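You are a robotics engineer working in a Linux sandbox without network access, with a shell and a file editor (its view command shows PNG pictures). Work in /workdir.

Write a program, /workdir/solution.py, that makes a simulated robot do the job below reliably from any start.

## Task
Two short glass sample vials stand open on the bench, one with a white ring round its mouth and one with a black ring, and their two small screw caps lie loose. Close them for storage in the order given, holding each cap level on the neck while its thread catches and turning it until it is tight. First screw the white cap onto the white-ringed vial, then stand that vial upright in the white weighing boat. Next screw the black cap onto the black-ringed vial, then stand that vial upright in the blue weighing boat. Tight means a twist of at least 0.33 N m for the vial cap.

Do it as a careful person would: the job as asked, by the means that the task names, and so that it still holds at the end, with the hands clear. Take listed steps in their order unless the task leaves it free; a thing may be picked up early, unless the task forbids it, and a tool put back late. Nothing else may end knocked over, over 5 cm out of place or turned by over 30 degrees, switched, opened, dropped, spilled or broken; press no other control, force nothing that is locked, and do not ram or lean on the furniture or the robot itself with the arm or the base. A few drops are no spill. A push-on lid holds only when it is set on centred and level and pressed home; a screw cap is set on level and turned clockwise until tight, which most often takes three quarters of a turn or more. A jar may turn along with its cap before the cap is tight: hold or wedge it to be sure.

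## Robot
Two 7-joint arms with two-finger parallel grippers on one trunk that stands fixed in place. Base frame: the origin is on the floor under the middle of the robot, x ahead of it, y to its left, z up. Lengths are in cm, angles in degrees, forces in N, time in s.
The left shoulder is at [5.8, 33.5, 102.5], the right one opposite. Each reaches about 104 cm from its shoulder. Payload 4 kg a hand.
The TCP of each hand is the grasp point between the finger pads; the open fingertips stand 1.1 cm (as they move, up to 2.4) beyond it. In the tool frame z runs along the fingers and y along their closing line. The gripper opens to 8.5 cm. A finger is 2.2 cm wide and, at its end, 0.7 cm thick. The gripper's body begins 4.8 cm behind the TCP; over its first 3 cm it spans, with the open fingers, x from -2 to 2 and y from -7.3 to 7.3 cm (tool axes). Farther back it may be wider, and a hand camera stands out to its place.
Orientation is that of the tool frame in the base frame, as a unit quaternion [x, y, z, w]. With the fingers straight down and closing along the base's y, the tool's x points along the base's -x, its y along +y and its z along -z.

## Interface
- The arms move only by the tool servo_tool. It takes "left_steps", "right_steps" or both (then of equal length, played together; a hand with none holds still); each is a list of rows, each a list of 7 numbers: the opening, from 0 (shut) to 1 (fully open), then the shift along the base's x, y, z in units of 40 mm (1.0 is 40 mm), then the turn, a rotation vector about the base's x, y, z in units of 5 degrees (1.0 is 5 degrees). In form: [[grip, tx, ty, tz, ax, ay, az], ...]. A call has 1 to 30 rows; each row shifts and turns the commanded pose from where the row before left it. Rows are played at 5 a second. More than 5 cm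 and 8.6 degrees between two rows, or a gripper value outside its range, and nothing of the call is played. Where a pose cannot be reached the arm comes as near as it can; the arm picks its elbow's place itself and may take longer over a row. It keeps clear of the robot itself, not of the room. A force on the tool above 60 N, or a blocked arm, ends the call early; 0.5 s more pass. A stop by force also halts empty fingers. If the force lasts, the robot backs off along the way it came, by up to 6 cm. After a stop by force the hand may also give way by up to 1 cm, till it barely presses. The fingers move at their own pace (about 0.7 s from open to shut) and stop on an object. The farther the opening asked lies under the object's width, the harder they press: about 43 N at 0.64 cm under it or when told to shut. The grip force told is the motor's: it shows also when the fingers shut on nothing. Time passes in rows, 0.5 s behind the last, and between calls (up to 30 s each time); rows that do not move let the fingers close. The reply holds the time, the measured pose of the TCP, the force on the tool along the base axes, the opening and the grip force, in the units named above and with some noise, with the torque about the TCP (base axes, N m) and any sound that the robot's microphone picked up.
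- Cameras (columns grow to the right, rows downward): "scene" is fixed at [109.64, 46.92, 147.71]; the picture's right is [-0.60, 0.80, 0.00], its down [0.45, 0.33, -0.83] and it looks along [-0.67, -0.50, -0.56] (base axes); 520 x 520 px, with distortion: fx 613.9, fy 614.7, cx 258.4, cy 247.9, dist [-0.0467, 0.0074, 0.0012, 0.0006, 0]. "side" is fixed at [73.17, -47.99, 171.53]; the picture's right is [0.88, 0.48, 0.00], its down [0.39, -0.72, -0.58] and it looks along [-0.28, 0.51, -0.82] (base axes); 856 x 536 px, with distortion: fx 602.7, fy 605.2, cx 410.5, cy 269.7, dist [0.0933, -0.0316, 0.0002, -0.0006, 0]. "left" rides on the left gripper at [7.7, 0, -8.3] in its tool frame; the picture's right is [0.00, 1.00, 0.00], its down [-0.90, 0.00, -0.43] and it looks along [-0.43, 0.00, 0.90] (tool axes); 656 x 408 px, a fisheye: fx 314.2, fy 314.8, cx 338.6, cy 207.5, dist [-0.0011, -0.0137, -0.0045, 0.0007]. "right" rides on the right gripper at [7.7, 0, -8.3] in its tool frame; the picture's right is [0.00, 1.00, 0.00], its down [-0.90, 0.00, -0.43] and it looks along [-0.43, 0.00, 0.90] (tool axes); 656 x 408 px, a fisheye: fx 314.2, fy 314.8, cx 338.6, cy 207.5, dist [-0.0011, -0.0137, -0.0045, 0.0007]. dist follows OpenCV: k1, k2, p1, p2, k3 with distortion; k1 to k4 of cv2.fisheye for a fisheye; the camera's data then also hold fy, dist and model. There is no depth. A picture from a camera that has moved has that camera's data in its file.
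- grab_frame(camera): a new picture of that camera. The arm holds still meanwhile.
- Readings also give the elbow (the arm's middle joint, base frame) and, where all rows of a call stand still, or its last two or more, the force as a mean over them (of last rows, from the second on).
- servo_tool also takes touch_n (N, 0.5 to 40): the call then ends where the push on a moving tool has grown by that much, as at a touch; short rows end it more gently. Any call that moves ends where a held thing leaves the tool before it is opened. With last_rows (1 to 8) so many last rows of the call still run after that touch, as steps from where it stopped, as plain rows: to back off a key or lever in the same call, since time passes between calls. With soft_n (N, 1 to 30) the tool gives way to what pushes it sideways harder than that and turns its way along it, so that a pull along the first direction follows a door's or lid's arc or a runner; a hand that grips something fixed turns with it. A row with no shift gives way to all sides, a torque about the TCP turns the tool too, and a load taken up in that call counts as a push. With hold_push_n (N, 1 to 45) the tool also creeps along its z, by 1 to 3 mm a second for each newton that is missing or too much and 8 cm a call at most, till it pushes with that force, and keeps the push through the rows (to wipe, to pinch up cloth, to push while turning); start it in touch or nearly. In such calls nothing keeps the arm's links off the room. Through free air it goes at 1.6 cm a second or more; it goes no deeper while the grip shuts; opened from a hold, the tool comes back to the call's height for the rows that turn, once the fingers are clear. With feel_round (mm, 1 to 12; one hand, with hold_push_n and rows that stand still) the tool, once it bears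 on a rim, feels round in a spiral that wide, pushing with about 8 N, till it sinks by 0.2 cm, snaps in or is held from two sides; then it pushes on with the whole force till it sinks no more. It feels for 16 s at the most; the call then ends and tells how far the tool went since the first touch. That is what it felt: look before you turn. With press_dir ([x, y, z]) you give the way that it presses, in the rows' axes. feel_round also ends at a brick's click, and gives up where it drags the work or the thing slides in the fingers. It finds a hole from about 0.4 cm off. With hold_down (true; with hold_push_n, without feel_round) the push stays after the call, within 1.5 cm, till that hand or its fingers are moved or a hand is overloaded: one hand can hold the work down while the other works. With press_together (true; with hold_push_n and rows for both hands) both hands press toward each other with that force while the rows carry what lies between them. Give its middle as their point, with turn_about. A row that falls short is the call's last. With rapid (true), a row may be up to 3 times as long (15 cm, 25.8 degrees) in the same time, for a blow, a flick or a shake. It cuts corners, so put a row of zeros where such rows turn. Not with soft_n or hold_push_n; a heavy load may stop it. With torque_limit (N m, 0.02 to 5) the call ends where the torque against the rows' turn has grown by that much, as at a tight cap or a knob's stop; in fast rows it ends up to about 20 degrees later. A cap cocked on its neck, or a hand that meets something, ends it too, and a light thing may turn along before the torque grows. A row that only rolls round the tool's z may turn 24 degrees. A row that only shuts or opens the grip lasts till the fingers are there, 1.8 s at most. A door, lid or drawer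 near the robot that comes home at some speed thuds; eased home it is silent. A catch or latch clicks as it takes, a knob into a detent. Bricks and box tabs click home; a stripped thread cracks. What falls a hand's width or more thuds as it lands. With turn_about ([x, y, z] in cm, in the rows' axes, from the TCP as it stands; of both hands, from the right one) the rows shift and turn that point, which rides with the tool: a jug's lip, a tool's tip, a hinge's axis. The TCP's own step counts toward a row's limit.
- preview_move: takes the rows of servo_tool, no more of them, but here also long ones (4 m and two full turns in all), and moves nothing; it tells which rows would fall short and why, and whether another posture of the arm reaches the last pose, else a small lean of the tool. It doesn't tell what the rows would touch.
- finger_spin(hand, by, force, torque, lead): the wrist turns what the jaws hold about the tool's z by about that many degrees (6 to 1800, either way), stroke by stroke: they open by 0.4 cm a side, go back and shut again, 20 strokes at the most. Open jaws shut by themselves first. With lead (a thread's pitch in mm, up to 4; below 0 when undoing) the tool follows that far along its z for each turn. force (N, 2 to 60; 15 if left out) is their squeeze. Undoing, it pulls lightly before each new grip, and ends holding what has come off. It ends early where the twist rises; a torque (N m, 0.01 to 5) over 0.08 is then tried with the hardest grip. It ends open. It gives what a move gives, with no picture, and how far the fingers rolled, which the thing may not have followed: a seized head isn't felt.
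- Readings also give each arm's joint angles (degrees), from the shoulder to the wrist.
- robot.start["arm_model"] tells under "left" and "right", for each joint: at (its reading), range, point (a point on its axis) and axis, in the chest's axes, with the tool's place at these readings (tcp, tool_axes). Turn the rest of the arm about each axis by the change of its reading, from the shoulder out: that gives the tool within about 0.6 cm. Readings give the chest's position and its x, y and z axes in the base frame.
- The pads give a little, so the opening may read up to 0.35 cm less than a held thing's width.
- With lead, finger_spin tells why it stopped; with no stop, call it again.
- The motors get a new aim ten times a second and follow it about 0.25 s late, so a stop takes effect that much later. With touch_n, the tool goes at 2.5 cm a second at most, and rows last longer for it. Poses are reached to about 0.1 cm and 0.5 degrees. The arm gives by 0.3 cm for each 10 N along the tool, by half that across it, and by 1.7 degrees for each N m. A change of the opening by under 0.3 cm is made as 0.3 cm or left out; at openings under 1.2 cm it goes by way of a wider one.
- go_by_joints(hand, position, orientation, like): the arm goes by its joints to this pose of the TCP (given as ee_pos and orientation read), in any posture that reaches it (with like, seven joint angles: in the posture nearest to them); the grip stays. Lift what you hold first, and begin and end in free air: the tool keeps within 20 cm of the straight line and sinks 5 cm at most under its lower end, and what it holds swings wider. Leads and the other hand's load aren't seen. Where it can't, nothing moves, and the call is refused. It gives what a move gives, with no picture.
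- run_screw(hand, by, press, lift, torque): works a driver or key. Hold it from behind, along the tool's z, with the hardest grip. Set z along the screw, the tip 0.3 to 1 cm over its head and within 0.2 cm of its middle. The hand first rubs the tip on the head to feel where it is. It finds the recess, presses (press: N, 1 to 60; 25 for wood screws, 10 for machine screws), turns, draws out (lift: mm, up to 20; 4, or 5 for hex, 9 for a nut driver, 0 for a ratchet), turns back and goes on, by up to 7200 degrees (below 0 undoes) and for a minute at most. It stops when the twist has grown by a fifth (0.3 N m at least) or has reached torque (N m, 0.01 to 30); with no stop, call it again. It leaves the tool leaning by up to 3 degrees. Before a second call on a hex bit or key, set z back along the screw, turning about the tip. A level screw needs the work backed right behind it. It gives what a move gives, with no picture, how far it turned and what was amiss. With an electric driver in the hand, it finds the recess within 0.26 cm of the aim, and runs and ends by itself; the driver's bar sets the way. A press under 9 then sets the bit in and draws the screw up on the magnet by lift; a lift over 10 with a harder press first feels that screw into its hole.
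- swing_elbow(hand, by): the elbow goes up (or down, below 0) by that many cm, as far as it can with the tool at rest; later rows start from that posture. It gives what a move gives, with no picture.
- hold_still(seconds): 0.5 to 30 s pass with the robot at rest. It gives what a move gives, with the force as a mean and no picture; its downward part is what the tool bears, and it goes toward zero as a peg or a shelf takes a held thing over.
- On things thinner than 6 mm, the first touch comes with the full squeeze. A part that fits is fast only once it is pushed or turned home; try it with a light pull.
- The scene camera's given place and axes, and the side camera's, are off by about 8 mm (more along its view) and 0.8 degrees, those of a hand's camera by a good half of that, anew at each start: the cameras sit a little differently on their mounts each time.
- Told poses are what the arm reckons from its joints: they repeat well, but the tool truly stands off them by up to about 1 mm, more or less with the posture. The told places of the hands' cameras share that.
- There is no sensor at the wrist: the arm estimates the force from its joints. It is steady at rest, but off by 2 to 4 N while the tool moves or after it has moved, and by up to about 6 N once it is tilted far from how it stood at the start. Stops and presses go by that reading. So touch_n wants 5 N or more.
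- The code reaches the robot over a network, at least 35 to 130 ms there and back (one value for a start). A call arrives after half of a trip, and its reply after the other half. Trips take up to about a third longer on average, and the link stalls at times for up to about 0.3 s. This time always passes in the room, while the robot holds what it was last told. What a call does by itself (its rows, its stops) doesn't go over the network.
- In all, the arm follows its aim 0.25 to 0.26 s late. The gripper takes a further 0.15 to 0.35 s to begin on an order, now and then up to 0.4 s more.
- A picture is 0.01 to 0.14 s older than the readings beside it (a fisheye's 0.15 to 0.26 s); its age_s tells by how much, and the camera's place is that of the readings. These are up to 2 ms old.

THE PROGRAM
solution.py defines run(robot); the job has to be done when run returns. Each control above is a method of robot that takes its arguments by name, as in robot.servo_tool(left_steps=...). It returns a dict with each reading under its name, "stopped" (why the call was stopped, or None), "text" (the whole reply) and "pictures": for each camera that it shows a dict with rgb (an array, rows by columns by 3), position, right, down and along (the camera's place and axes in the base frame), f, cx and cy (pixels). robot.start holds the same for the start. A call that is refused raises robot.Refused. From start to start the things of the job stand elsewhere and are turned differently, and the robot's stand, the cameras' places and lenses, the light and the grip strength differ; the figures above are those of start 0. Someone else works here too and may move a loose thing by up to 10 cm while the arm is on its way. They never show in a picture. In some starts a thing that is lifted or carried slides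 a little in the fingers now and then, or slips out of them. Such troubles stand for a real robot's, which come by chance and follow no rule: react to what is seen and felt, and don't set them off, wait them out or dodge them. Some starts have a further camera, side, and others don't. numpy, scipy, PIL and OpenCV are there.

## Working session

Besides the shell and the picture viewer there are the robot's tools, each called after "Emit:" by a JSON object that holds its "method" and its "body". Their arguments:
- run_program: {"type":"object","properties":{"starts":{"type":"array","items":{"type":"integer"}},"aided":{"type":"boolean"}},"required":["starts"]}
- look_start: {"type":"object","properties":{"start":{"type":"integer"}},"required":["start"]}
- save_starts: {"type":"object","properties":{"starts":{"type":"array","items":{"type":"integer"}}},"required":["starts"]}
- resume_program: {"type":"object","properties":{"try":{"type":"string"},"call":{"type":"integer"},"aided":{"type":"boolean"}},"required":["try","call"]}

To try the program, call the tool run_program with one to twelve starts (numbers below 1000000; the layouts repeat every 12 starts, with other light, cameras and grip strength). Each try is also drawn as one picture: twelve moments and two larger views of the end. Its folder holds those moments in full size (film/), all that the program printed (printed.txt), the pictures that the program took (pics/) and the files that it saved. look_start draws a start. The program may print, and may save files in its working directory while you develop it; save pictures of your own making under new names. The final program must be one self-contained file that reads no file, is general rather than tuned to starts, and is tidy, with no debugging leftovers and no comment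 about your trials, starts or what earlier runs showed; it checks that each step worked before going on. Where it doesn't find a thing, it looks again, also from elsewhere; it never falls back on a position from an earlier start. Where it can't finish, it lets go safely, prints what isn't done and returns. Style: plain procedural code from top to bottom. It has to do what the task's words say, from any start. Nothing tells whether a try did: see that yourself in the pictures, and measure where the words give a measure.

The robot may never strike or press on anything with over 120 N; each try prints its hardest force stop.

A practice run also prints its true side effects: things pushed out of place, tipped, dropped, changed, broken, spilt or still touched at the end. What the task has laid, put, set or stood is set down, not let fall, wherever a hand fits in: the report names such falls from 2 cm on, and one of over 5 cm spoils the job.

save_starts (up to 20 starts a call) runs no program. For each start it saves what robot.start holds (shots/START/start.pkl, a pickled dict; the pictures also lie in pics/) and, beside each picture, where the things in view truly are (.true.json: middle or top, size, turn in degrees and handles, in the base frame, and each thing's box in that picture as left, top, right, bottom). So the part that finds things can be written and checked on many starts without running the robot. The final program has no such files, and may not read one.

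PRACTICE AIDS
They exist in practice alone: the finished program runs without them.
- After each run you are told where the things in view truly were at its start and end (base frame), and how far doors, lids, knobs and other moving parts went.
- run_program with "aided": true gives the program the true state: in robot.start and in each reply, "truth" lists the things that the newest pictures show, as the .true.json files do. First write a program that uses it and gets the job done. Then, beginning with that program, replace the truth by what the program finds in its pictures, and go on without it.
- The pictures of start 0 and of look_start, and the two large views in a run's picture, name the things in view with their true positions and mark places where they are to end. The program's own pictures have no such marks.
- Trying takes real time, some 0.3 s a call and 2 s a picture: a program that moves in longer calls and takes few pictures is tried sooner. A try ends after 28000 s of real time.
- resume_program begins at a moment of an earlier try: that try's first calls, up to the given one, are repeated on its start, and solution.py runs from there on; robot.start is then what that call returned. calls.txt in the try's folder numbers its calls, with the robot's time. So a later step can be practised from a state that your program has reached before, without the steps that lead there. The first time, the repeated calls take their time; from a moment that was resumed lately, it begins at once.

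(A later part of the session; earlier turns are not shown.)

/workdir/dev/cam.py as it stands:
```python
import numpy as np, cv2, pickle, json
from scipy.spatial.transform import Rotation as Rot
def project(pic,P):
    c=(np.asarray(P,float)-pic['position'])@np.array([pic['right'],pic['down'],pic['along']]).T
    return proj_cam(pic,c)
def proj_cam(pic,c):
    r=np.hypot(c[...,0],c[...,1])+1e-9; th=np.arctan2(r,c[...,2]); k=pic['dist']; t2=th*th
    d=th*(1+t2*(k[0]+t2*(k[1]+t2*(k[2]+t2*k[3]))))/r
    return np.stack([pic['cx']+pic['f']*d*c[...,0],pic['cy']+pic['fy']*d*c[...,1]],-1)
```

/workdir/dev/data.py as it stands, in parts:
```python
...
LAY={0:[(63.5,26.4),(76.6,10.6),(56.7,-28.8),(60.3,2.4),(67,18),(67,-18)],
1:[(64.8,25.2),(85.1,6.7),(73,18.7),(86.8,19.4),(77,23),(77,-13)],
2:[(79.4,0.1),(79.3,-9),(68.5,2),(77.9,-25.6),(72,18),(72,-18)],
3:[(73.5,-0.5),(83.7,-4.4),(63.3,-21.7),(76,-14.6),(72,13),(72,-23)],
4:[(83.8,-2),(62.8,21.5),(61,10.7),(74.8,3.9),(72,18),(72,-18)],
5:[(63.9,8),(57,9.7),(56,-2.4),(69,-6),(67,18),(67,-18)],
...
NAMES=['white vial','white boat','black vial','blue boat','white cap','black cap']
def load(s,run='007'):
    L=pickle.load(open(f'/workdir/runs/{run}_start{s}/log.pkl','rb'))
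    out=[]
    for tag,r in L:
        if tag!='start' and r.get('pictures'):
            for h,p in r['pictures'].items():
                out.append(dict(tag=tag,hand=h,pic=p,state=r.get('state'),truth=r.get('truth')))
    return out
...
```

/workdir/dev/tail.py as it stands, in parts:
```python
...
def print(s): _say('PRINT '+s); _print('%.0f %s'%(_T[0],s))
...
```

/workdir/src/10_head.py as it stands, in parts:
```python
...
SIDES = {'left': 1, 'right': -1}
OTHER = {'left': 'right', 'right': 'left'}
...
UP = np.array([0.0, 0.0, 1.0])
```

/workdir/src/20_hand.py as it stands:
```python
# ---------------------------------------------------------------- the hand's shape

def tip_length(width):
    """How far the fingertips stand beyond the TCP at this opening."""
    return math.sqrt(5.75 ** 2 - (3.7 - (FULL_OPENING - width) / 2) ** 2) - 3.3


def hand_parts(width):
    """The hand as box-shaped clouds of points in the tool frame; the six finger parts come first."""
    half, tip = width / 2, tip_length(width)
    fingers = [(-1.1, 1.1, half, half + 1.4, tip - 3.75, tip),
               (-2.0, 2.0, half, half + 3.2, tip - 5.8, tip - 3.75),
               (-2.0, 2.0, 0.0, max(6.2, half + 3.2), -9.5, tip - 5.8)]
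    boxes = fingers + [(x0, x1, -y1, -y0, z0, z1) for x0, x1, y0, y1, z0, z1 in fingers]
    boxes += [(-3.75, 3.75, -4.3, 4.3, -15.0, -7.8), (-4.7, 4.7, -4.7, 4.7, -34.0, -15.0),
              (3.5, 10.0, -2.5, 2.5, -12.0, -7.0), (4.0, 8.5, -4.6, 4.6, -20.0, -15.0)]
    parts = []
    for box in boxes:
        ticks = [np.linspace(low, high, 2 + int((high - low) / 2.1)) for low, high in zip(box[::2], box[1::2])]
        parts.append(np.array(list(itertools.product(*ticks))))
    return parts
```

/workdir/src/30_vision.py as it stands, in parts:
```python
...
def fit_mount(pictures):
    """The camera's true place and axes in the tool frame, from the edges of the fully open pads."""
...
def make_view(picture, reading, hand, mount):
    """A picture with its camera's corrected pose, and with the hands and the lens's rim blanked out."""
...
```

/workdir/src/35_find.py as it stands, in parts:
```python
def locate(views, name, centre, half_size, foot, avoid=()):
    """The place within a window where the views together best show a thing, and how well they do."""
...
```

```bash
cd /workdir && cat src/50_plan.py src/60_job.py; cat dev/tail.py; cat build.sh
```

```text
# ---------------------------------------------------------------- planning

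def bulk(name):
    """A thing's radius and height."""
    return {'vial': (VIAL_RADIUS, VIAL_HEIGHT), 'closed': (VIAL_RADIUS, CLOSED_HEIGHT),
            'cap': (CAP_RADIUS, CAP_HEIGHT), 'boat': (4.5, BOAT_HEIGHT)}[name.split()[1]]


def opening_for(name):
    return 3.8 if 'cap' in name else 4.8


def obstacles(job, *ignored):
    """The other things as upright cylinders: x, y, radius and the height of the top."""
    found = [(*place, bulk(name)[0], job.bench + bulk(name)[1])
             for name, place in job.places.items() if name not in ignored]
    return np.array(found).reshape(-1, 4)


def room(points, cylinders):
    """The least distance, counted up to 3 cm, from these points to these cylinders."""
    aside = np.linalg.norm(points[:, None, :2] - cylinders[:, :2], axis=2) - cylinders[:, 2]
    return np.min(np.maximum(aside, (points[:, None, 2] - cylinders[:, 3]) * 2), initial=3.0)


def grip_position(job, name, place, rotation):
    """Where the TCP is when the fingers hold a thing that stands at this place."""
    along = rotation.apply(UP)
    slant = np.linalg.norm(along[:2])
    tip = np.array([*place, job.bench])
    if 'cap' in name:
        tip += 1.3 * along * [1, 1, 0] + (0.2 + PAD_HALF_WIDTH * slant) * UP
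    else:
        tip += 1.3 * along + (2.3 if slant > 0.9 else 3.8) * UP
    return tip - tip_length(2 * bulk(name)[0]) * along


def best_azimuth(job, hand, name, place, tilt, ignored=(), spare=0.0):
    """The cheapest way to come at a thing with this tilt, as (cost, azimuth); the cost is infinite for none."""
    cylinders = obstacles(job, name, *ignored)
    points = np.vstack(hand_parts(opening_for(name)))
    best = (math.inf, None)
    for swing in (0, 15, -15, 30, -30, 45, -45, 60, -60, 75, -75, 90, -90)[:13 if tilt < 25 else 7 if tilt < 60 else 5]:
        if abs(swing) / 60 >= best[0]:
            break
        azimuth = heading(hand, place) + swing
        rotation = lean(azimuth, tilt)
        stops = [grip_position(job, name, place, rotation) - back * rotation.apply(UP) for back in (0, 3, 6)]
        bends = np.array([wrist_bend(hand, stop, rotation, spare) for stop in stops[::2]])
        if np.all(bends * (1 if tilt < 60 else -1) > 10 + spare):
            free = room(np.vstack([rotation.apply(points) + stop for stop in stops]), cylinders)
            if free > 0.3 + spare / 2:
                best = min(best, (abs(swing) / 60 + max(0.0, 1.5 - free) * 2, azimuth))
    return best


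def best_carry(job, name, goal, ignored=()):
    """The cheapest way to take a thing to a goal in one grip, as (cost, (hand, tilt, first and last azimuth))."""
    best = (math.inf, None)
    for hand, tilt in itertools.product(SIDES, range(0, 55, 5)):
        if tilt / 20 < best[0]:
            (cost, first), (more, last) = (best_azimuth(job, hand, name, place, tilt, ignored)
                                           for place in (job.places[name], goal))
            if tilt / 20 + cost + more < best[0]:
                best = (tilt / 20 + cost + more, (hand, tilt, first, last))
    return best


def free_spots(job, name, near):
    """Bare places on the bench for a thing, those nearest to a given place first."""
    spots = make_grid((job.edge + 13, 0), (10, 40), 2.0).reshape(-1, 2).astype(float)
    cylinders = obstacles(job, name)
    gaps = np.linalg.norm(spots[:, None] - cylinders[:, :2], axis=2) - cylinders[:, 2]
    spots = spots[np.all(gaps > 4.0, axis=1)]
    return spots[np.argsort(np.linalg.norm(spots - near, axis=1) + 2 * np.maximum(0, job.edge + 7 - spots[:, 0]))]


def capping_at(job, colour, capper, place, spare):
    """How the other hand can hold a vial at this place for this one to close it, as (cost, azimuth)."""
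    above = np.array([*place, job.bench + 10.5])
    others = obstacles(job, colour + ' vial', colour + ' cap')
    if math.isnan(wrist_bend(capper, above, lean(0, 0), spare)) or room(np.array([above - 5.2 * UP]), others) < 3:
        return math.inf, None
    return best_azimuth(job, OTHER[capper], colour + ' vial', place, HOLDING_TILT, [colour + ' cap'], spare)


def plan_capping(job, colour):
    """Choose the hand that turns the cap, the place for it and the holding hand's azimuth."""
    vial, cap = job.places[colour + ' vial'], job.places[colour + ' cap']
    plans = []
    for capper in SIDES:
        staging = 0.0 if best_azimuth(job, capper, colour + ' cap', cap, 0)[0] < math.inf else 1.5
        spots = [(vial, 0.0)] + [(spot, 1.0) for spot in free_spots(job, colour + ' vial', vial)]
        found = 0
        for spot, moved in spots:
            cost, azimuth = capping_at(job, colour, capper, spot, moved)
            if azimuth is not None:
                cost += staging + 6 * moved + 0.1 * np.linalg.norm(spot - vial) + 0.04 * np.linalg.norm(spot - cap)
                plans.append((cost + 0.3 * moved * max(0.0, job.edge + 7 - spot[0]), capper, spot, azimuth))
                found += 1
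            if found == 8:
                break
    if not plans:
        raise Setback(f'there is no place where both hands reach the {colour} vial')
    return min(plans, key=lambda plan: plan[0])[1:]


def route(job, hand, name, goal, last_rotation):
    """Poses that carry a held thing low over the bench to above a goal, round or over what is in the way."""
    start, rotation = job.aim[hand]
    radius, cylinders = bulk(name)[0], obstacles(job, name)
    foot = np.array([*job.places[name], job.bench])
    load = [foot + [*offset, 0] for offset, *_ in circle(radius, 1, 0, 0)]
    points = np.vstack([*hand_parts(2 * radius), rotation.inv().apply(load - start)])
    turn = (last_rotation * rotation.inv()).as_rotvec()
    way = goal - start
    across = np.cross(UP, way) / (np.linalg.norm(way) + 1e-6)
    best = (math.inf, None)
    for detour, part in [(0, 0.5), *itertools.product((4, -4, 8, -8, 12, -12), (0.25, 0.5, 0.75))]:
        corners = np.array([start, start + part * way + detour * across, goal])
        lengths = np.r_[0, np.cumsum(np.linalg.norm(np.diff(corners, axis=0), axis=1))] + [0, 1e-3, 2e-3]
        shares = np.linspace(0, 1, 2 + int(lengths[-1] / 1.5))
        path = [(np.array([np.interp(share * lengths[-1], lengths, axis) for axis in corners.T]),
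                 Rotation.from_rotvec(share * turn) * rotation) for share in shares]
        lifts = []
        for position, turned in path:
            placed = turned.apply(points) + position
            over = np.linalg.norm(placed[:, None, :2] - cylinders[:, :2], axis=2) < cylinders[:, 2] + 1.0
            lifts.append(np.max((cylinders[:, 3] + 0.8 - placed[:, None, 2]) * over, initial=0.8))
        lifts = maximum_filter1d(lifts, 3)
        path = [(position + lift * UP, turned) for (position, turned), lift in zip(path, lifts)]
        cost = lengths[-1] * np.mean(1 + lifts ** 2 / 2)
        cost += 1000 * sum(not wrist_bend(hand, *stop) > 5 for stop in path)
        cost += 1000 * (corners[1, 0] < min(start[0], goal[0], job.edge + 4) - 0.1)
        if cost < best[0]:
            best = (cost, path)
    return best[1]


# ---------------------------------------------------------------- handling

def grasp(job, hand, name, azimuth, tilt):
    """Come at a standing thing, looking twice on the way, and shut the fingers on it."""
    rotation = lean(azimuth, tilt)
    along = rotation.apply(UP)
    job.opening[hand] = opening_for(name)
    for back in (8.0, 4.0):
        stop = grip_position(job, name, job.places[name], rotation) - back * along
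        if back == 8.0:
            travel(job, hand, raised(job, hand, stop, rotation), azimuth, tilt)
        move(job, hand, [(stop, rotation)])
        look(job, hand, name)
    goal = grip_position(job, name, job.places[name], rotation)
    move(job, hand, [(goal - 3 * along, rotation)], rest=0)
    if touch(job, hand, goal + 0.6 * UP if 'cap' in name else goal, step=0.5):
        raise Setback(f'the fingers met something on their way to the {name}')
    if 'cap' in name:
        if not touch(job, hand, goal - 1.0 * UP):
            raise Setback('the bench was not felt beside the cap')
        job.bench += pose(job, hand)[0][2] + 0.3 - goal[2]
        move(job, hand, [(grip_position(job, name, job.places[name], rotation), rotation)])
        move(job, hand, [(grip_position(job, name, look(job, hand, name), rotation), rotation)])
    width = set_fingers(job, hand, 0.0)
    if not -0.4 < width - 2 * bulk(name)[0] < 0.25:
        set_fingers(job, hand, opening_for(name))
        raise Setback(f'the fingers did not get the {name}')


def pick_up(job, hand, name, azimuth, tilt):
    grasp(job, hand, name, azimuth, tilt)
    job.held[hand] = name


def set_down(job, hand, place, rotation):
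    """Lower the held thing onto a place until it is felt to stand, and let go."""
    name = job.held[hand]
    goal = grip_position(job, name, place, rotation)
    move(job, hand, [(np.array([*goal[:2], job.aim[hand][0][2]]), rotation)])
    touch(job, hand, goal + 0.8 * UP, step=0.5) or touch(job, hand, goal - 1.0 * UP)
    job.held[hand], job.places[name] = None, place
    set_fingers(job, hand, opening_for(name))


def carry(job, name, goal, boat=None):
    """Take a thing to a goal, or part of the way if no hand reaches both places with one tilt."""
    _, way = best_carry(job, name, goal)
    if way is None:
        for goal in free_spots(job, name, (job.places[name] + goal) / 2)[:40]:
            _, way = best_carry(job, name, goal)
            boat = None
            if way:
                break
        else:
            raise Setback(f'no hand can get at the {name}')
    hand, tilt, first, last = way
    rotation = lean(last, tilt)
    pick_up(job, hand, name, first, tilt)
    move(job, hand, route(job, hand, name, grip_position(job, name, goal, rotation), rotation))
    set_down(job, hand, look(job, hand, boat) if boat else goal, rotation)
    withdraw(job, hand)


def seat_cap(job, hand, colour, rotation):
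    """Set the held cap level onto the neck."""
    cap, vial = colour + ' cap', colour + ' vial'
    seated = grip_position(job, cap, job.places[vial], rotation)[2] + SEATED_HEIGHT
    for _ in range(3):
        place = look(job, hand, vial)
        move(job, hand, [(np.array([*place, seated + 1.1]), rotation)])
        touch(job, hand, np.array([*place, seated - 0.8]))
        if pose(job, hand)[0][2] > seated + 0.25:
            play(job, {hand: []}, rest=5, hold_push_n=8, feel_round=4)
        if abs(pose(job, hand)[0][2] - seated) < 0.3:
            return
        move(job, hand, [(np.array([*job.aim[hand][0][:2], seated + 2]), rotation)])
    raise Setback(f'the {cap} does not sit on the neck')


def tighten(job, hand):
    """Turn the seated cap clockwise in small steps, stroke by stroke, until the twist shows it to be tight."""
    start, first = job.aim[hand]
    torques = []
    for turned in range(TURN_STEP, 540, TURN_STEP):
        swung = (turned - TURN_STEP) % STROKE + TURN_STEP
        position = start - THREAD_PITCH * min(turned, 270) / 360 * UP
        move(job, hand, [(position, Rotation.from_euler('z', -swung, degrees=True) * first)], rest=2)
        torques.append(job.reading[hand + '_ft_torque'][2])
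        twists = np.array(torques) - np.median(torques[:STROKE // TURN_STEP])
        tight = twists[-1] > 0.7 or np.sum(twists > 0.4) > 5
        if tight or swung == STROKE:
            job.held[hand] = None
            set_fingers(job, hand, 3.4)
            if tight:
                return
            move(job, hand, [(position, first)])
            set_fingers(job, hand, 0.0)
    raise Setback('the cap does not get tight')


def close_vial(job, colour):
    """Do the next step toward closing a vial: bring it or its cap within reach, or screw the cap on."""
    vial, cap = colour + ' vial', colour + ' cap'
    capper, place, azimuth = plan_capping(job, colour)
    if np.any(place != job.places[vial]):
        return carry(job, vial, place)
    _, cap_azimuth = best_azimuth(job, capper, cap, job.places[cap], 0)
    if cap_azimuth is None:
        for spot in free_spots(job, cap, job.places[cap]):
            if best_azimuth(job, capper, cap, spot, 0, spare=1.0)[0] < 1:
                return carry(job, cap, spot)
        raise Setback(f'there is no place to pick the {cap} up from')
    holder, rotation = OTHER[capper], lean(azimuth + STROKE / 2, 0)
    pick_up(job, capper, cap, cap_azimuth, 0)
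    above = grip_position(job, cap, place, rotation)
    move(job, capper, route(job, capper, cap, above, rotation) + [(above + (SEATED_HEIGHT + 2) * UP, rotation)])
    look(job, capper, vial)
    grasp(job, holder, vial, azimuth, HOLDING_TILT)
    seat_cap(job, capper, colour, rotation)
    tighten(job, capper)
    job.closed.add(colour)
    withdraw(job, capper)
    set_fingers(job, holder, opening_for(vial))
    withdraw(job, holder)


def clear_hands(job):
    """After a setback: let go of what stands, set down what is carried, and take the hands away."""
    for hand in sorted(SIDES, key=lambda hand: pose(job, hand)[1].apply(UP)[2], reverse=True):
        if not job.held[hand]:
            set_fingers(job, hand, max(job.opening[hand], 4.8))
            withdraw(job, hand)
    for hand, name in job.held.items():
        if name:
            position, rotation = job.aim[hand]
            for spot in free_spots(job, name, position[:2]):
                goal = grip_position(job, name, spot, rotation)
                if wrist_bend(hand, goal + 3 * UP, rotation) > 10:
                    break
            move(job, hand, [(np.array([*goal[:2], position[2]]), rotation)])
            set_down(job, hand, spot, rotation)
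            withdraw(job, hand)


def next_step(job):
    """Do the next thing that the job needs. Returns False when nothing is left."""
    for colour, boat in ORDER:
        vial = vial_name(job, colour)
        for name in (vial, boat if colour in job.closed else colour + ' cap'):
            if name not in job.places:
                raise Setback(f'the {name} cannot be found')
        if colour not in job.closed:
            close_vial(job, colour)
            return True
        if np.linalg.norm(job.places[vial] - job.places[boat]) > 1.3:
            carry(job, vial, job.places[boat], boat)
            return True
    return False


def run(robot):
    job = SimpleNamespace(robot=robot, reading=robot.start, opening=dict.fromkeys(SIDES, FULL_OPENING),
                          held=dict.fromkeys(SIDES), pad_pictures={hand: [] for hand in SIDES}, mount={},
                          bench=USUAL_BENCH_HEIGHT, edge=None, places={}, doubted={}, closed=set(), measured=False)
    job.aim = {hand: pose(job, hand) for hand in SIDES}
    setbacks = 0
    while setbacks < 3:
        try:
            survey(job)
            if not next_step(job):
                print('Both vials are closed and stand in their boats.')
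                return
        except Setback as setback:
            print(f'Setback: {setback}.')
            setbacks += 1
            clear_hands(job)
    print('Not done.')


# ---- development logging
import pickle as _pk, time as _tm, traceback as _tb
_LOG=[]; _TXT=[]; _T=[0.0]
def _f(x):
    if isinstance(x,Rotation):
        M=x.as_matrix(); return 'R(%.0f,%.0f)'%(np.degrees(np.arctan2(M[1,0],M[0,0])),np.degrees(np.arccos(np.clip(-M[2,2],-1,1))))
    if isinstance(x,np.ndarray): return str(np.round(x,2).tolist()) if x.size<10 else 'arr'
    if isinstance(x,(float,np.floating)): return '%.3f'%x
    if isinstance(x,SimpleNamespace): return '.'
    if isinstance(x,(list,tuple)): return '('+','.join(map(_f,x))+')' if len(x)<5 else '[%d]'%len(x)
    if isinstance(x,dict): return '{'+','.join(f'{k}:{_f(v)}' for k,v in x.items())+'}' if len(x)<8 else '{}'
    return str(x)
def _say(s): _TXT.append('%6.1f %s'%(_T[0],s))
def _wrap(name,before=False):
    fn=globals()[name]
    def w(*a,**k):
        if before: _say('> '+name+_f(tuple(a[1:])) if len(a)<6 else '> '+name)
        t=_tm.process_time(); r=fn(*a,**k)
        if not before: _say('  %s(%s) = %s [%.1fs]'%(name,','.join(_f(x) for x in a[1:4]),_f(r),_tm.process_time()-t))
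        return r
    globals()[name]=w
for _n in 'locate bench_height front_edge plan_capping best_carry'.split(): _wrap(_n)
for _n in 'survey grasp set_down carry seat_cap tighten clear_hands look withdraw'.split(): _wrap(_n,True)
class _Rob:
    def __init__(s,r): s.r=r; s.start=r.start; s.Refused=r.Refused; s.n=0; s.last=r.start
    def __getattr__(s,name):
        def call(**k):
            try: r=getattr(s.r,name)(**k)
            except s.Refused as e:
                _say('   REFUSED %s %s'%(name,e)); raise
            s.n+=1
            _LOG.append((name,k,dict(r),{q:v for q,v in s.last.items() if q.startswith(('left_','right_'))}))
            if 'time' in r: _T[0]=r['time']
            if name=='grab_frame':
                _say('   #%d pic %s '%(s.n,k['camera'])+' '.join('%s%s%s'%(t['name'].split()[-1],t['centre'],'/%d'%t['tilt'] if t['tilt'] else '') for t in r.get('truth',[]) if t['name'] in('vial','vial cap','weighing boat') and t['centre'][2]<94.5).replace(', ',','))
            elif 'left_ee_pos' in r:
                s.last=r
                hs=[h for h in SIDES if h+'_steps' in k or k.get('hand')==h]
                ex=[l[:230] for l in r['text'].split('\n') if l.strip() and not l.startswith(('left_','right_','chest','time','left joints','right joints'))]
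                _say('   #%d %s%s '%(s.n,name[:5],{q:v for q,v in k.items() if not q.endswith('steps') and q not in('hand','position','orientation','like')} or '')+' | '.join('%s %s %s w%s F%s T%s%s'%(h[0],r[h+'_ee_pos'],_f(Rotation.from_quat(r[h+'_orientation'])),r[h+'_width'],r[h+'_ft_force'],r[h+'_ft_torque'][2],' J%s'%np.round(r[h+'_joint angles']).astype(int).tolist()) for h in hs).replace(', ',',')+(' oT%s ff%s'%(r[OTHER[hs[0]]+'_ft_torque'][2],r[hs[0]+'_finger_force']) if len(hs)==1 else '')+(' !! '+' / '.join(ex) if ex else ''))
            return r
        return call
_run=run; _print=print
def print(s): _say('PRINT '+s); _print('%.0f %s'%(_T[0],s))
def run(robot):
    try: _run(_Rob(robot))
    except Exception: _say(_tb.format_exc()); _print(_tb.format_exc()[-500:])
    finally:
        open('trace.txt','w').write('\n'.join(_TXT)+'\n'); _pk.dump(_LOG,open('log.pkl','wb'))
#!/bin/bash
cd /workdir
if [ "$1" = final ]; then cat src/*.py > solution.py; else cat src/*.py dev/tail.py > solution.py; fi
python3 -m py_compile solution.py && wc -l solution.py
```

```bash
cd /workdir && ls runs dev; cat dev/data.py dev/t1.py tr.py pv.py; ls runs/009_start12 runs/009_start12/pics | head -30; du -sh runs; df -h /workdir | tail -1; free -g
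```

```text
dev:
cal.pkl
cam.py
data.py
e1.py
e2.py
e3.py
e4.py
e5.py
e6.py
kin.py
lib0.py
t1.py
t2.py
t3.py
tail.py
v1.py
v2.py
v3.py

runs:
002_start0
003_start0
004_start0
005_start0
006_start0
007_start1
007_start10
007_start11
007_start12
007_start2
007_start3
007_start4
007_start5
007_start6
007_start7
007_start8
007_start9
008_start0
008_start2
009_start12
009_start13
009_start14
009_start15
009_start16
009_start17
009_start18
009_start19
009_start20
009_start21
009_start22
009_start23
import pickle,numpy as np,cv2,sys,glob
sys.path.insert(0,'/workdir/dev')
from cam import *
LAY={0:[(63.5,26.4),(76.6,10.6),(56.7,-28.8),(60.3,2.4),(67,18),(67,-18)],
1:[(64.8,25.2),(85.1,6.7),(73,18.7),(86.8,19.4),(77,23),(77,-13)],
2:[(79.4,0.1),(79.3,-9),(68.5,2),(77.9,-25.6),(72,18),(72,-18)],
3:[(73.5,-0.5),(83.7,-4.4),(63.3,-21.7),(76,-14.6),(72,13),(72,-23)],
4:[(83.8,-2),(62.8,21.5),(61,10.7),(74.8,3.9),(72,18),(72,-18)],
5:[(63.9,8),(57,9.7),(56,-2.4),(69,-6),(67,18),(67,-18)],
6:[(76.8,9.5),(74,-1.6),(59.7,-14.9),(62.4,-6.7),(72,13),(72,-23)],
7:[(80.5,17.1),(77.7,-3),(65.1,-7.3),(79.7,-17.2),(72,13),(72,-23)],
8:[(69.5,22.2),(63.7,6.8),(67.9,-28.4),(67.9,-8.2),(67,18),(67,-18)],
9:[(74.1,2.1),(84.6,5.8),(79.3,-15.4),(62.9,-5.1),(72,23),(72,-13)],
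10:[(55.7,28),(70.6,7.6),(65.9,-23.8),(73.5,-1.8),(67,18),(67,-18)],
11:[(65.5,37.3),(76.4,6.4),(63.5,-18),(80.7,16.4),(72,23),(72,-13)]}
NAMES=['white vial','white boat','black vial','blue boat','white cap','black cap']
def load(s,run='007'):
    L=pickle.load(open(f'/workdir/runs/{run}_start{s}/log.pkl','rb'))
    out=[]
    for tag,r in L:
        if tag!='start' and r.get('pictures'):
            for h,p in r['pictures'].items():
                out.append(dict(tag=tag,hand=h,pic=p,state=r.get('state'),truth=r.get('truth')))
    return out
def which(s,tag):
    c=eval(tag[tag.index('('):])
    return NAMES[int(np.argmin([np.hypot(c[0]-x,c[1]-y) for x,y in LAY[s%12]]))],np.array(c)
import sys; sys.path.insert(0,'/workdir/dev')
from data import *
import time
exec(''.join(open(f'/workdir/src/{f}').read() for f in('10_head.py','20_hand.py','30_vision.py')))
def views_of(s):
    D=load(s); M={h:fit_mount([d['pic'] for d in D if d['hand']==h and d['tag'] in('survey','park')]) for h in SIDES}
    for d in D: d['view']=make_view(d['pic'],d['state'],d['hand'],M[d['hand']])
    return D
NM=['white vial','white boat','black vial','blue boat','white cap','black cap']
if __name__=='__main__':
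  E={n:[] for n in NM}
  for s in range(1,13):
    if s==8: continue
    D=views_of(s)
    for d in D:
        if '(' not in d['tag']: continue
        n,c=which(s,d['tag']); c=np.array(LAY[s%12][NM.index(n)])
        g=make_grid(c+[.5,-.4],2.0,0.04); sc,sh=match(d['view'],n,g,86.0)
        k=np.unravel_index(sc.argmax(),sc.shape); e=g[k]-c
        ray=(c-d['view'].origin[:2]); ray/=np.linalg.norm(ray)
        far=np.linalg.norm(g-g[k],axis=2)>0.6
        E[n].append([e@ray,e@[-ray[1],ray[0]],sc[k],sc[far].max(),sh[k]])
  np.set_printoptions(suppress=True,precision=3)
  for n,v in E.items():
    v=np.array(v); print(n,len(v),'mean',v.mean(0),'sd',v.std(0)[:2],'max',np.abs(v[:,:2]).max(0),'minscore',v[:,2].min().round(3),'max2nd',v[:,3].max().round(3))
import sys,re,glob
# tr.py run start t0 t1 [flags: j=joints, p=all pics]
f=glob.glob(f'/workdir/runs/{int(sys.argv[1]):03d}_start{sys.argv[2]}/trace.txt')[0]; t0,t1=map(float,sys.argv[3:5]); fl=sys.argv[5] if len(sys.argv)>5 else ''
last=None
for l in open(f):
    try: t=float(l[:6])
    except: print(l.rstrip()); continue
    if not t0<=t<=t1: continue
    l=l.rstrip()
    if ' pic ' in l:
        b=l.split(' pic ')[1].split(' ',1); items=set(b[1].split()) if len(b)>1 else set()
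        new=items-(last or set()); last=(last or set())|items
        if not new and 'p' not in fl: continue
        l=l.split(' pic ')[0]+' pic '+b[0]+' '+' '.join(sorted(new))
    if ',4.000)' in l or '> look' in l or '> withdraw' in l: continue
    if 's' in fl and re.search(r'#\d+ (servo|go_by)',l) and '!!' not in l: continue
    if 'j' not in fl: l=re.sub(r' J\[[^\]]*\]','',l)
    l=re.sub(r' \[\d+\.\ds\]','',l); l=re.sub(r' ff[\d.]+','',l); l=re.sub(r',\(\d+\.\d+,0\),\(17,46\)','',l)
    l=l.replace("the force on the tool changed by as much as was asked; the commanded pose now lies on the row's line, as far along as the tool got",'touch').replace('; the commanded pose is now the measured one','')
    print(re.sub(' +',' ',l)[:260])
import sys,pickle,cv2,numpy as np
# pv.py cols scale [crop x0,y0,x1,y1] run:start:call ...
cols=int(sys.argv[1]); sc=float(sys.argv[2]); A=sys.argv[3:]; box=None
if ',' in A[0]: box=list(map(int,A[0].split(','))); A=A[1:]
C={}; ims=[]
for a in A:
    r,s,c=a.split(':'); k=(r,s)
    if k not in C: C.clear(); C[k]=pickle.load(open(f'/workdir/runs/{int(r):03d}_start{s}/log.pkl','rb'))
    im=list(C[k][int(c)-1][2]['pictures'].values())[0]['rgb'][...,::-1]
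    if box: im=im[box[1]:box[3],box[0]:box[2]]
    im=cv2.resize(im,None,fx=sc,fy=sc,interpolation=cv2.INTER_CUBIC); cv2.putText(im,a,(3,14),0,0.5,(0,255,255),1); ims.append(im)
while len(ims)%cols: ims.append(ims[0]*0)
cv2.imwrite('/workdir/m.png',np.vstack([np.hstack(ims[i:i+cols]) for i in range(0,len(ims),cols)]))
runs/009_start12:
calls.txt
film
film.png
log.pkl
pics
printed.txt
solution.py
trace.txt

runs/009_start12/pics:
000_left.json
000_left.png
000_right.json
000_right.png
000_scene.json
000_scene.png
000_side.json
000_side.png
006_left.json
006_left.png
007_right.json
007_right.png
009_left.json
009_left.png
010_right.json
010_right.png
013_left.json
013_left.png
014_right.json
1.4G	runs
/dev/vda        252G  2.8G   79G   4% /
               total        used        free      shared  buff/cache   available
Mem:               3           0           3           0           0           3
Swap:              0           0           0
```

```bash
cd /workdir && python3 - <<'E'
import pickle
L=pickle.load(open('runs/009_start16/log.pkl','rb'))
print(len(L))
for i,(n,k,r,last) in enumerate(L[:8]):
    print(i+1,n,list(r.keys()), list(r.get('pictures',{}).keys()))
print(L[3][2]['truth'][:6] if 'truth' in L[3][2] else None)
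print(L[3][2]['pictures'])
E
grep -n "PRINT\|> " runs/009_start16/trace.txt | head -70
```

```text
233
1 go_by_joints ['stopped', 'text', 'time', 'left_ee_pos', 'left_orientation', 'left_ft_force', 'left_ft_torque', 'left_width', 'left_finger_force', 'left_joint angles', 'left_elbow', 'right_ee_pos', 'right_orientation', 'right_ft_force', 'right_ft_torque', 'right_width', 'right_finger_force', 'right_joint angles', 'right_elbow', 'chest position', 'chest axes', 'truth', 'pictures'] []
2 go_by_joints ['stopped', 'text', 'time', 'left_ee_pos', 'left_orientation', 'left_ft_force', 'left_ft_torque', 'left_width', 'left_finger_force', 'left_joint angles', 'left_elbow', 'right_ee_pos', 'right_orientation', 'right_ft_force', 'right_ft_torque', 'right_width', 'right_finger_force', 'right_joint angles', 'right_elbow', 'chest position', 'chest axes', 'truth', 'pictures'] []
3 servo_tool ['stopped', 'text', 'time', 'left_ee_pos', 'left_orientation', 'left_ft_force', 'left_mean force', 'left_ft_torque', 'left_width', 'left_finger_force', 'left_joint angles', 'left_elbow', 'right_ee_pos', 'right_orientation', 'right_ft_force', 'right_mean force', 'right_ft_torque', 'right_width', 'right_finger_force', 'right_joint angles', 'right_elbow', "left joints allow a turn about the tool's z of", "right joints allow a turn about the tool's z of", 'chest position', 'chest axes', 'truth', 'pictures'] []
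4 grab_frame ['stopped', 'text', 'taken', 'truth', 'pictures'] ['left']
5 grab_frame ['stopped', 'text', 'taken', 'truth', 'pictures'] ['right']
6 servo_tool ['stopped', 'text', 'time', 'left_ee_pos', 'left_orientation', 'left_ft_force', 'left_mean force', 'left_ft_torque', 'left_width', 'left_finger_force', 'left_joint angles', 'left_elbow', 'right_ee_pos', 'right_orientation', 'right_ft_force', 'right_mean force', 'right_ft_torque', 'right_width', 'right_finger_force', 'right_joint angles', 'right_elbow', "left joints allow a turn about the tool's z of", "right joints allow a turn about the tool's z of", 'chest position', 'chest axes', 'truth', 'pictures'] []
7 grab_frame ['stopped', 'text', 'taken', 'truth', 'pictures'] ['left']
8 grab_frame ['stopped', 'text', 'taken', 'truth', 'pictures'] ['right']
[{'name': 'vial', 'centre': [83.8, -2.0, 89.0], 'size': [2.7, 2.7, 6.0], 'yaw': -50.0, 'tilt': 0, 'foot_top_z': [86.0, 92.0]}, {'name': 'weighing boat', 'centre': [62.8, 21.5, 87.0], 'size': [7.0, 7.0, 2.0], 'yaw': 25.0, 'tilt': 0, 'foot_top_z': [86.0, 88.0]}, {'name': 'vial', 'centre': [61.0, 10.7, 89.0], 'size': [2.7, 2.7, 6.0], 'yaw': 64.0, 'tilt': 0, 'foot_top_z': [86.0, 92.0]}, {'name': 'weighing boat', 'centre': [74.8, 3.9, 87.0], 'size': [7.0, 7.0, 2.0], 'yaw': -66.0, 'tilt': 0, 'foot_top_z': [86.0, 88.0]}, {'name': 'vial cap', 'centre': [72.0, -18.0, 86.6], 'size': [2.4, 2.4, 1.2], 'yaw': -90.0, 'tilt': 0, 'foot_top_z': [86.0, 87.2]}, {'name': 'vial cap', 'centre': [72.0, 18.0, 86.6], 'size': [2.4, 2.4, 1.2], 'yaw': -90.0, 'tilt': 0, 'foot_top_z': [86.0, 87.2]}]
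{'left': {'position': array([ 64.51,  39.84, 118.  ]), 'right': array([-0.0031, -1.    , -0.0037]), 'down': array([-0.9969,  0.0033, -0.0788]), 'along': array([ 0.0788,  0.0034, -0.9969]), 'f': 314.2, 'cx': 338.6, 'cy': 207.5, 'fy': 314.8, 'dist': array([-0.0011, -0.0137, -0.0045,  0.0007]), 'model': 'fisheye', 'age_s': 0.232, 'rgb': array([[[0, 0, 0],
        [0, 0, 0],
        [0, 0, 0],
        ...,
        [0, 0, 0],
        [0, 0, 0],
        [0, 0, 0]],

       [[0, 0, 0],
        [0, 0, 1],
        [0, 0, 0],
        ...,
        [0, 0, 0],
        [0, 0, 0],
        [0, 0, 0]],

       [[0, 1, 0],
        [0, 0, 0],
        [0, 0, 0],
        ...,
        [0, 0, 0],
        [0, 0, 0],
        [0, 0, 0]],

       ...,

       [[0, 1, 1],
        [0, 0, 1],
        [2, 1, 2],
        ...,
        [1, 1, 0],
        [0, 0, 1],
        [0, 0, 0]],

       [[0, 1, 0],
        [0, 0, 0],
        [0, 0, 0],
        ...,
        [0, 0, 0],
        [0, 0, 1],
        [0, 0, 0]],

       [[0, 0, 0],
        [0, 0, 0],
        [1, 1, 0],
        ...,
        [0, 0, 1],
        [0, 0, 0],
        [0, 0, 0]]], shape=(408, 656, 3), dtype=uint8)}}
1:   0.0 > survey()
13:  23.6 > withdraw(left)
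15:  28.2 > withdraw(right)
72:  30.8 > carry(white vial,[65.0, -6.0])
74:  30.8 > grasp(right,white vial,21.660,30)
77:  44.8 > look(right,white vial)
81:  46.0 > look(right,white vial)
88:  54.6 > set_down(right,[65.0, -6.0],R(25,30))
93:  60.8 > withdraw(right)
96:  66.9 > survey()
108:  79.2 > withdraw(left)
110:  83.7 > withdraw(right)
119:  86.6 > carry(white cap,[61.0, 2.0])
121:  86.6 > grasp(left,white cap,-12.854,5)
124:  95.6 > look(left,white cap)
128:  96.9 > look(left,white cap)
135: 102.8 > look(left,white cap)
141: 109.2 > set_down(left,[61.0, 2.0],R(-44,5))
146: 115.3 > withdraw(left)
149: 121.2 > survey()
161: 133.4 > withdraw(left)
163: 137.7 > withdraw(right)
172: 140.6 > grasp(right,white cap,32.491,0)
175: 149.6 > look(right,white cap)
179: 150.9 > look(right,white cap)
186: 157.0 > look(right,white cap)
192: 162.6 > look(right,white vial)
195: 162.6 > grasp(left,white vial,-33.421,70)
198: 170.4 > look(left,white vial)
202: 171.7 > look(left,white vial)
208: 176.2 > seat_cap(right,white,R(-3,0))
209: 176.2 > look(right,white vial)
214: 180.2 > tighten(right)
276: 260.8 > withdraw(right)
280: 269.1 > withdraw(left)
283: 277.3 > survey()
295: 289.7 > withdraw(left)
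297: 294.2 > withdraw(right)
304: 297.0 > carry(white closed,[70.02, 24.48],white boat)
306: 297.0 > grasp(left,white closed,-33.495,10)
309: 304.7 > look(left,white closed)
313: 305.9 > look(left,white closed)
317: 305.9 PRINT Setback: the white closed is not where it was seen.
318: 305.9 > clear_hands()
320: 307.1 > withdraw(right)
323: 309.1 > withdraw(left)
326: 315.0 > survey()
338: 327.0 > withdraw(left)
340: 331.4 > withdraw(right)
347: 334.2 > carry(white closed,[70.02, 24.42],white boat)
349: 334.2 > grasp(right,white closed,-7.216,35)
352: 341.1 > look(right,white closed)
356: 342.3 > look(right,white closed)
359: 342.3 PRINT Setback: the white closed has been moved.
360: 342.3 > clear_hands()
362: 343.5 > withdraw(right)
366: 349.4 > withdraw(left)
368: 350.1 > survey()
380: 362.1 > withdraw(left)
382: 366.6 > withdraw(right)
389: 369.5 > carry(white closed,[70.08, 24.42],white boat)
391: 369.5 > grasp(right,white closed,-7.086,35)
394: 376.4 > look(right,white closed)
398: 377.6 > look(right,white closed)
401: 377.6 PRINT Setback: the white closed has been moved.
402: 377.6 > clear_hands()
404: 378.9 > withdraw(right)
408: 384.7 > withdraw(left)
410: 385.4 PRINT Not done.
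```

```bash
cd /workdir && cat > dev/hist.py <<'E'
# first time each thing is seen off its layout place; in-hand offsets
import sys,pickle,glob,re,numpy as np
sys.path.insert(0,'/workdir/dev')
from data import LAY,NAMES
from scipy.spatial.transform import Rotation as R
for d in sorted(glob.glob(f'/workdir/runs/{int(sys.argv[1]):03d}_start*'),key=lambda x:int(x.split('start')[1])):
    s=int(d.split('start')[1]); L=pickle.load(open(d+'/log.pkl','rb'))
    t=0; seen=[]; out=[]
    for i,(n,k,r,last) in enumerate(L):
        t=r.get('time',t)
        if n!='grab_frame': continue
        for o in r.get('truth',[]):
            if o['name']=='weighing boat':
                c=np.array(o['centre'][:2])
                if not any(np.linalg.norm(c-q)<0.25 for q in seen):
                    seen.append(c)
                    if min(np.linalg.norm(c-np.array(q)) for q in LAY[s%12])>0.25: out.append(f'boat@{c.tolist()} #{i+1} t{t:.0f}')
            if o['name'] in('vial','vial cap'):
                for h in('left','right'):
                    if last[h+'_width']<3:
                        p=R.from_quat(last[h+'_orientation']).inv().apply(np.array(o['centre'])-last[h+'_ee_pos'])
                        if np.linalg.norm(p)<3.0 and (('cap' in o['name'])==(last[h+'_width']<2.45)): out.append(f"{o['name'][-3:]}{np.round(p,1).tolist()}/{o['tilt']}".replace(' ',''))
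    print(s,' '.join(out))
E
python3 dev/hist.py 9; python3 tr.py 9 16 0 125 s | cut -c1-200 | grep -v locate | head -30
```

```text
12 cap[-0.0,0.1,2.0]/0 cap[-0.0,-0.0,2.0]/0 cap[-0.0,0.1,2.0]/0 ial[0.7,0.0,0.9]/0 cap[-0.0,-0.0,2.0]/0 ial[-1.1,0.1,1.6]/0
13 cap[0.1,-0.0,2.0]/0 cap[0.1,-0.0,2.0]/0 cap[0.1,-0.0,2.0]/0 ial[0.8,0.1,1.2]/0 cap[0.1,-0.0,2.0]/0 ial[-0.4,-0.0,1.9]/0 cap[0.1,-0.0,1.9]/0 cap[0.2,-0.0,1.9]/0 cap[0.1,-0.0,1.9]/0 ial[0.8,-0.0,1.1]/0 cap[0.2,-0.0,1.9]/0 ial[-0.2,-0.1,1.9]/0
14 cap[-0.0,0.1,2.0]/0 cap[0.0,0.1,2.0]/0 cap[-0.0,0.1,2.0]/0 ial[0.7,0.1,0.9]/1 cap[0.0,0.1,2.0]/0 ial[-0.6,0.0,1.6]/0 cap[0.1,0.0,1.9]/0 cap[0.1,0.0,1.9]/0 cap[0.1,0.0,1.9]/0 ial[0.8,0.1,1.0]/0 cap[0.1,0.0,1.9]/0 ial[-0.1,0.0,1.8]/0
15 cap[0.1,-0.0,1.9]/0 cap[0.1,-0.0,1.9]/0 cap[0.1,0.0,1.9]/0 ial[0.7,0.1,1.1]/0 cap[0.1,0.0,1.9]/0 ial[-0.3,0.0,1.8]/0 cap[0.1,-0.0,2.0]/0 cap[0.1,-0.0,2.0]/0 cap[0.1,-0.0,2.0]/0 ial[0.8,0.0,1.1]/0 cap[0.1,-0.0,2.0]/0
16 boat@[68.8, 23.9] #46 t97 boat@[70.1, 24.5] #51 t103 cap[0.1,-0.0,1.9]/0 cap[0.1,-0.0,2.0]/0 cap[0.0,-0.0,2.0]/0 ial[0.6,-0.2,0.7]/0 cap[0.1,-0.0,2.0]/0
17 cap[0.1,0.0,2.0]/0
18 
19 cap[0.1,-0.0,1.8]/0 cap[0.1,-0.0,1.8]/0 cap[0.1,-0.0,1.8]/0 ial[0.8,-0.0,1.1]/1 cap[0.1,-0.0,1.8]/0 ial[-0.3,-0.1,1.8]/0 cap[0.1,-0.0,1.9]/0 cap[0.1,-0.0,1.9]/0 cap[0.1,-0.1,1.9]/0 ial[0.8,-0.1,1.1]/0 cap[0.1,-0.0,1.9]/0 ial[-0.1,-0.1,1.9]/0
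20 ial[0.9,-0.1,1.0]/0
21 cap[0.2,-0.0,1.8]/0 cap[0.2,-0.0,1.9]/0 cap[0.2,-0.0,1.9]/0 ial[0.8,-0.0,1.0]/0 cap[0.2,-0.0,1.9]/0 ial[-0.1,-0.0,1.4]/0 ial[-0.0,0.0,1.1]/0 boat@[84.6, 5.4] #225 t390 boat@[85.6, 4.9] #238 t414
22 cap[0.1,0.1,1.6]/0 cap[0.1,0.1,1.6]/0 cap[0.1,0.1,1.6]/0 ial[0.7,0.0,0.8]/0 cap[0.1,0.1,1.6]/0 ial[0.1,-0.1,1.9]/0 cap[-0.0,-0.0,2.0]/0 cap[-0.0,0.0,2.1]/0 cap[-0.0,0.0,2.0]/0 ial[0.8,0.0,1.3]/0 cap[-0.0,0.0,2.0]/0 cap[0.0,0.1,1.9]/0 cap[0.0,0.1,1.9]/0 cap[0.1,0.1,2.0]/2 cap[0.0,0.1,2.0]/2
23 cap[0.1,0.0,1.9]/0 cap[0.1,0.0,1.9]/0 cap[0.1,0.0,1.9]/0 ial[0.8,0.0,1.0]/0 cap[0.1,0.0,1.9]/0 ial[-1.2,-0.0,1.5]/1 cap[0.1,-0.0,1.8]/0 cap[0.1,-0.0,1.9]/0 cap[0.1,-0.0,1.8]/0 ial[0.8,-0.1,1.2]/0 cap[0.1,-0.0,1.8]/0 ial[-0.1,-0.1,1.8]/1
 0.0 > survey()
 19.4 #4 pic left boat[62.8,21.5,87.0] boat[74.8,3.9,87.0] cap[72.0,-18.0,86.6] cap[72.0,18.0,86.6] cap[90.0,70.8,92.0] vial[61.0,10.7,89.0] vial[83.8,-2.0,89.0]
 30.8 bench_height({blue boat:[73.98, 4.08],white boat:[62.88, 21.42]},88.000) = 85.839
 30.8 front_edge(85.839) = 58.000
 30.8 bench_height({blue boat:[74.88, 3.78],white boat:[62.88, 21.42]},85.839) = 85.750
 30.8 front_edge(85.750) = 58.000
 30.8 bench_height({white boat:[62.88, 21.42],blue boat:[74.88, 3.78],white vial:[83.88, -2.07],black vial:[60.99, 10.65],white cap:[72.03, 17.91],black cap:[72.12, -17.97]},85.750) = 85.840
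 30.8 plan_capping(white) = (right,[65.0, -6.0],-33.465)
 30.8 > carry(white vial,[65.0, -6.0])
 30.8 best_carry(white vial,[65.0, -6.0]) = (1.500,(right,30,21.660,24.590))
 30.8 > grasp(right,white vial,21.660,30)
 54.6 > set_down(right,[65.0, -6.0],R(25,30))
 59.0 #25 servo{'touch_n': 6} r [64.54,-6.28,90.63] R(25,30) w2.69 F[-2.2,1.3,-0.6] T-0.07 oT-0.01 !! stopped in row 10 (right hand): touch
 66.9 > survey()
 75.0 #32 pic left vial[65.1,-6.0,89.0] vial[90.0,70.8,89.3]
 86.6 plan_capping(white) = (right,[65.07, -5.94],-33.394)
 86.6 > carry(white cap,[61.0, 2.0])
 86.6 best_carry(white cap,[61.0, 2.0]) = (0.500,(left,5,-12.854,-44.407))
 86.6 > grasp(left,white cap,-12.854,5)
 96.9 #46 pic left boat[68.8,23.9,87.0]
 101.9 #49 servo{'touch_n': 6} l [71.76,18.02,88.35] R(-13,5) w3.76 F[1.2,-0.2,0.6] T0.01 oT-0.27 !! stopped in row 9 (left hand): touch
 102.8 #51 pic left boat[70.1,24.5,87.0]
 109.2 > set_down(left,[61.0, 2.0],R(-44,5))
 113.6 #57 servo{'touch_n': 6} l [60.87,2.09,88.69] R(-44,5) w2.39 F[1.2,0.3,0.2] T0.12 oT-0.29 !! stopped in row 9 (left hand): touch
 121.2 > survey()
```

```bash
cd /workdir && cat > dev/mkset.py <<'E'
# labelled looks and surveys from run logs -> /workdir/set/RUN_START.pkl
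import sys,pickle,glob,re,os,numpy as np
sys.path.insert(0,'/workdir/dev')
from data import LAY,NAMES
exec(''.join(open(f'/workdir/src/{f}').read() for f in('10_head.py','20_hand.py','30_vision.py')))
os.makedirs('/workdir/set',exist_ok=True)
for run in sys.argv[1:]:
  for d in sorted(glob.glob(f'/workdir/runs/{int(run):03d}_start*')):
    s=int(d.split('start')[1]); L=pickle.load(open(d+'/log.pkl','rb'))
    T=open(d+'/trace.txt').read().split('\n'); looks=[]; surveys=[]; cur=None; ctx=''
    for i,l in enumerate(T):
        m=re.search(r'> (\w+)\((.*)\)',l)
        if m and m[1]=='survey': surveys.append(dict(shots=[],found={})); cur='survey'
        if m and m[1] in('grasp','seat_cap','carry','set_down'): ctx=m[1]
        if m and m[1]=='look': cur=m[2].split(',')[1]
        m=re.search(r'#(\d+) pic (\w+)',l)
        if m:
            n,k,r,last=L[int(m[1])-1]
            e=dict(id=f'{int(run)}:{s}:{m[1]}',hand=m[2],pic=r['pictures'][m[2]],reading=last,truth=[{q:o[q] for q in('name','centre','tilt','yaw')} for o in r.get('truth',[])])
            if cur=='survey': surveys[-1]['shots'].append(e)
            else:
                e['name']=cur; e['ctx']=ctx
                mm=re.search(r'locate\([\w ]+,(\[[^\]]*\])',T[i+1]); 
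                if mm: e['expected']=np.array(eval(mm[1])); looks.append(e)
    mount={h:fit_mount([e['pic'] for v in surveys[:2] for e in v['shots'] if e['hand']==h]) for h in SIDES}
    pickle.dump(dict(looks=looks,mount=mount),open(f'/workdir/set/L{int(run)}_{s}.pkl','wb'))
    pickle.dump(dict(surveys=surveys,mount=mount),open(f'/workdir/set/S{int(run)}_{s}.pkl','wb'))
    print(s,len(looks),len(surveys),end='; ')
E
python3 dev/mkset.py 8 9; cat > dev/t4.py <<'E'
import sys,pickle,glob,numpy as np
exec(''.join(open(f).read() for f in ['/workdir/src/10_head.py','/workdir/src/20_hand.py']+(sys.argv[1].split(',') if len(sys.argv)>1 else ['/workdir/src/30_vision.py','/workdir/src/35_find.py'])))
TN={'vial':'vial','closed':'vial','cap':'vial cap','boat':'weighing boat'}
G={}
for f in sorted(glob.glob('/workdir/set/L*.pkl')):
    D=pickle.load(open(f,'rb'))
    for e in D['looks']:
        n=e['name']; kind=n.split()[1]; h=e['hand']; rd=e['reading']
        c=[o for o in e['truth'] if o['name']==TN[kind] and o['tilt']<8 and o['centre'][2]<89.6]
        if not c: continue
        o=min(c,key=lambda o:np.linalg.norm(o['centre'][:2]-e['expected'])); c=np.array(o['centre'][:2])
        if np.linalg.norm(c-e['expected'])>2: continue
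        Rt=Rotation.from_quat(rd[h+'_orientation']); tilt=np.degrees(np.arccos(-Rt.apply(UP)[2]))
        dist=np.linalg.norm(np.array(rd[h+'_ee_pos'])-o['centre'])
        ctx='held' if rd[h+'_width']<3 else 'side' if tilt>60 else 'top'
        ctx+='+holder' if rd[OTHER[h]+'_width']<3 and ctx=='held' else ''
        if ctx in('side','top'): ctx+=' far' if dist>8.3 else ' mid' if dist>4 else ' near'
        v=make_view(e['pic'],rd,h,D['mount'][h])
        foot=86.0+(o['centre'][2]-89.0 if kind=='closed' else 0)
        p,s=locate([v],n,c+[.3,-.2],1.5,foot)
        others=[np.array(q['centre'][:2]) for q in e['truth'] if q['name']!='weighing boat' and kind!='boat']+[c]
        p2,s2=locate([v],n,c,11,foot,others)
        G.setdefault((n,ctx),[]).append((np.linalg.norm(p-c),s,s2,e['id']))
for k,v in sorted(G.items()):
    a=np.array([x[:3] for x in v]); w=int(np.argmin(a[:,1])); b=int(np.argmax(a[:,0]))
    print('%-13s %-12s n%3d err med %.2f max %.2f (%s)  score min %.3f (%s) med %.3f  false max %.3f'%(*k,len(v),np.median(a[:,0]),a[:,0].max(),v[b][3],a[w,1],v[w][3],np.median(a[:,1]),a[:,2].max()))
E
time python3 dev/t4.py
```

```text
Traceback (most recent call last):
  File "/workdir/dev/mkset.py", line 19, in <module>
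    e=dict(id=f'{int(run)}:{s}:{m[1]}',hand=m[2],pic=r['pictures'][m[2]],reading=last,truth=[{q:o[q] for q in('name','centre','tilt','yaw')} for o in r.get('truth',[])])
                                                                                                ~^^^
KeyError: 'tilt'

real	0m0.442s
user	0m0.590s
sys	0m0.036s
```

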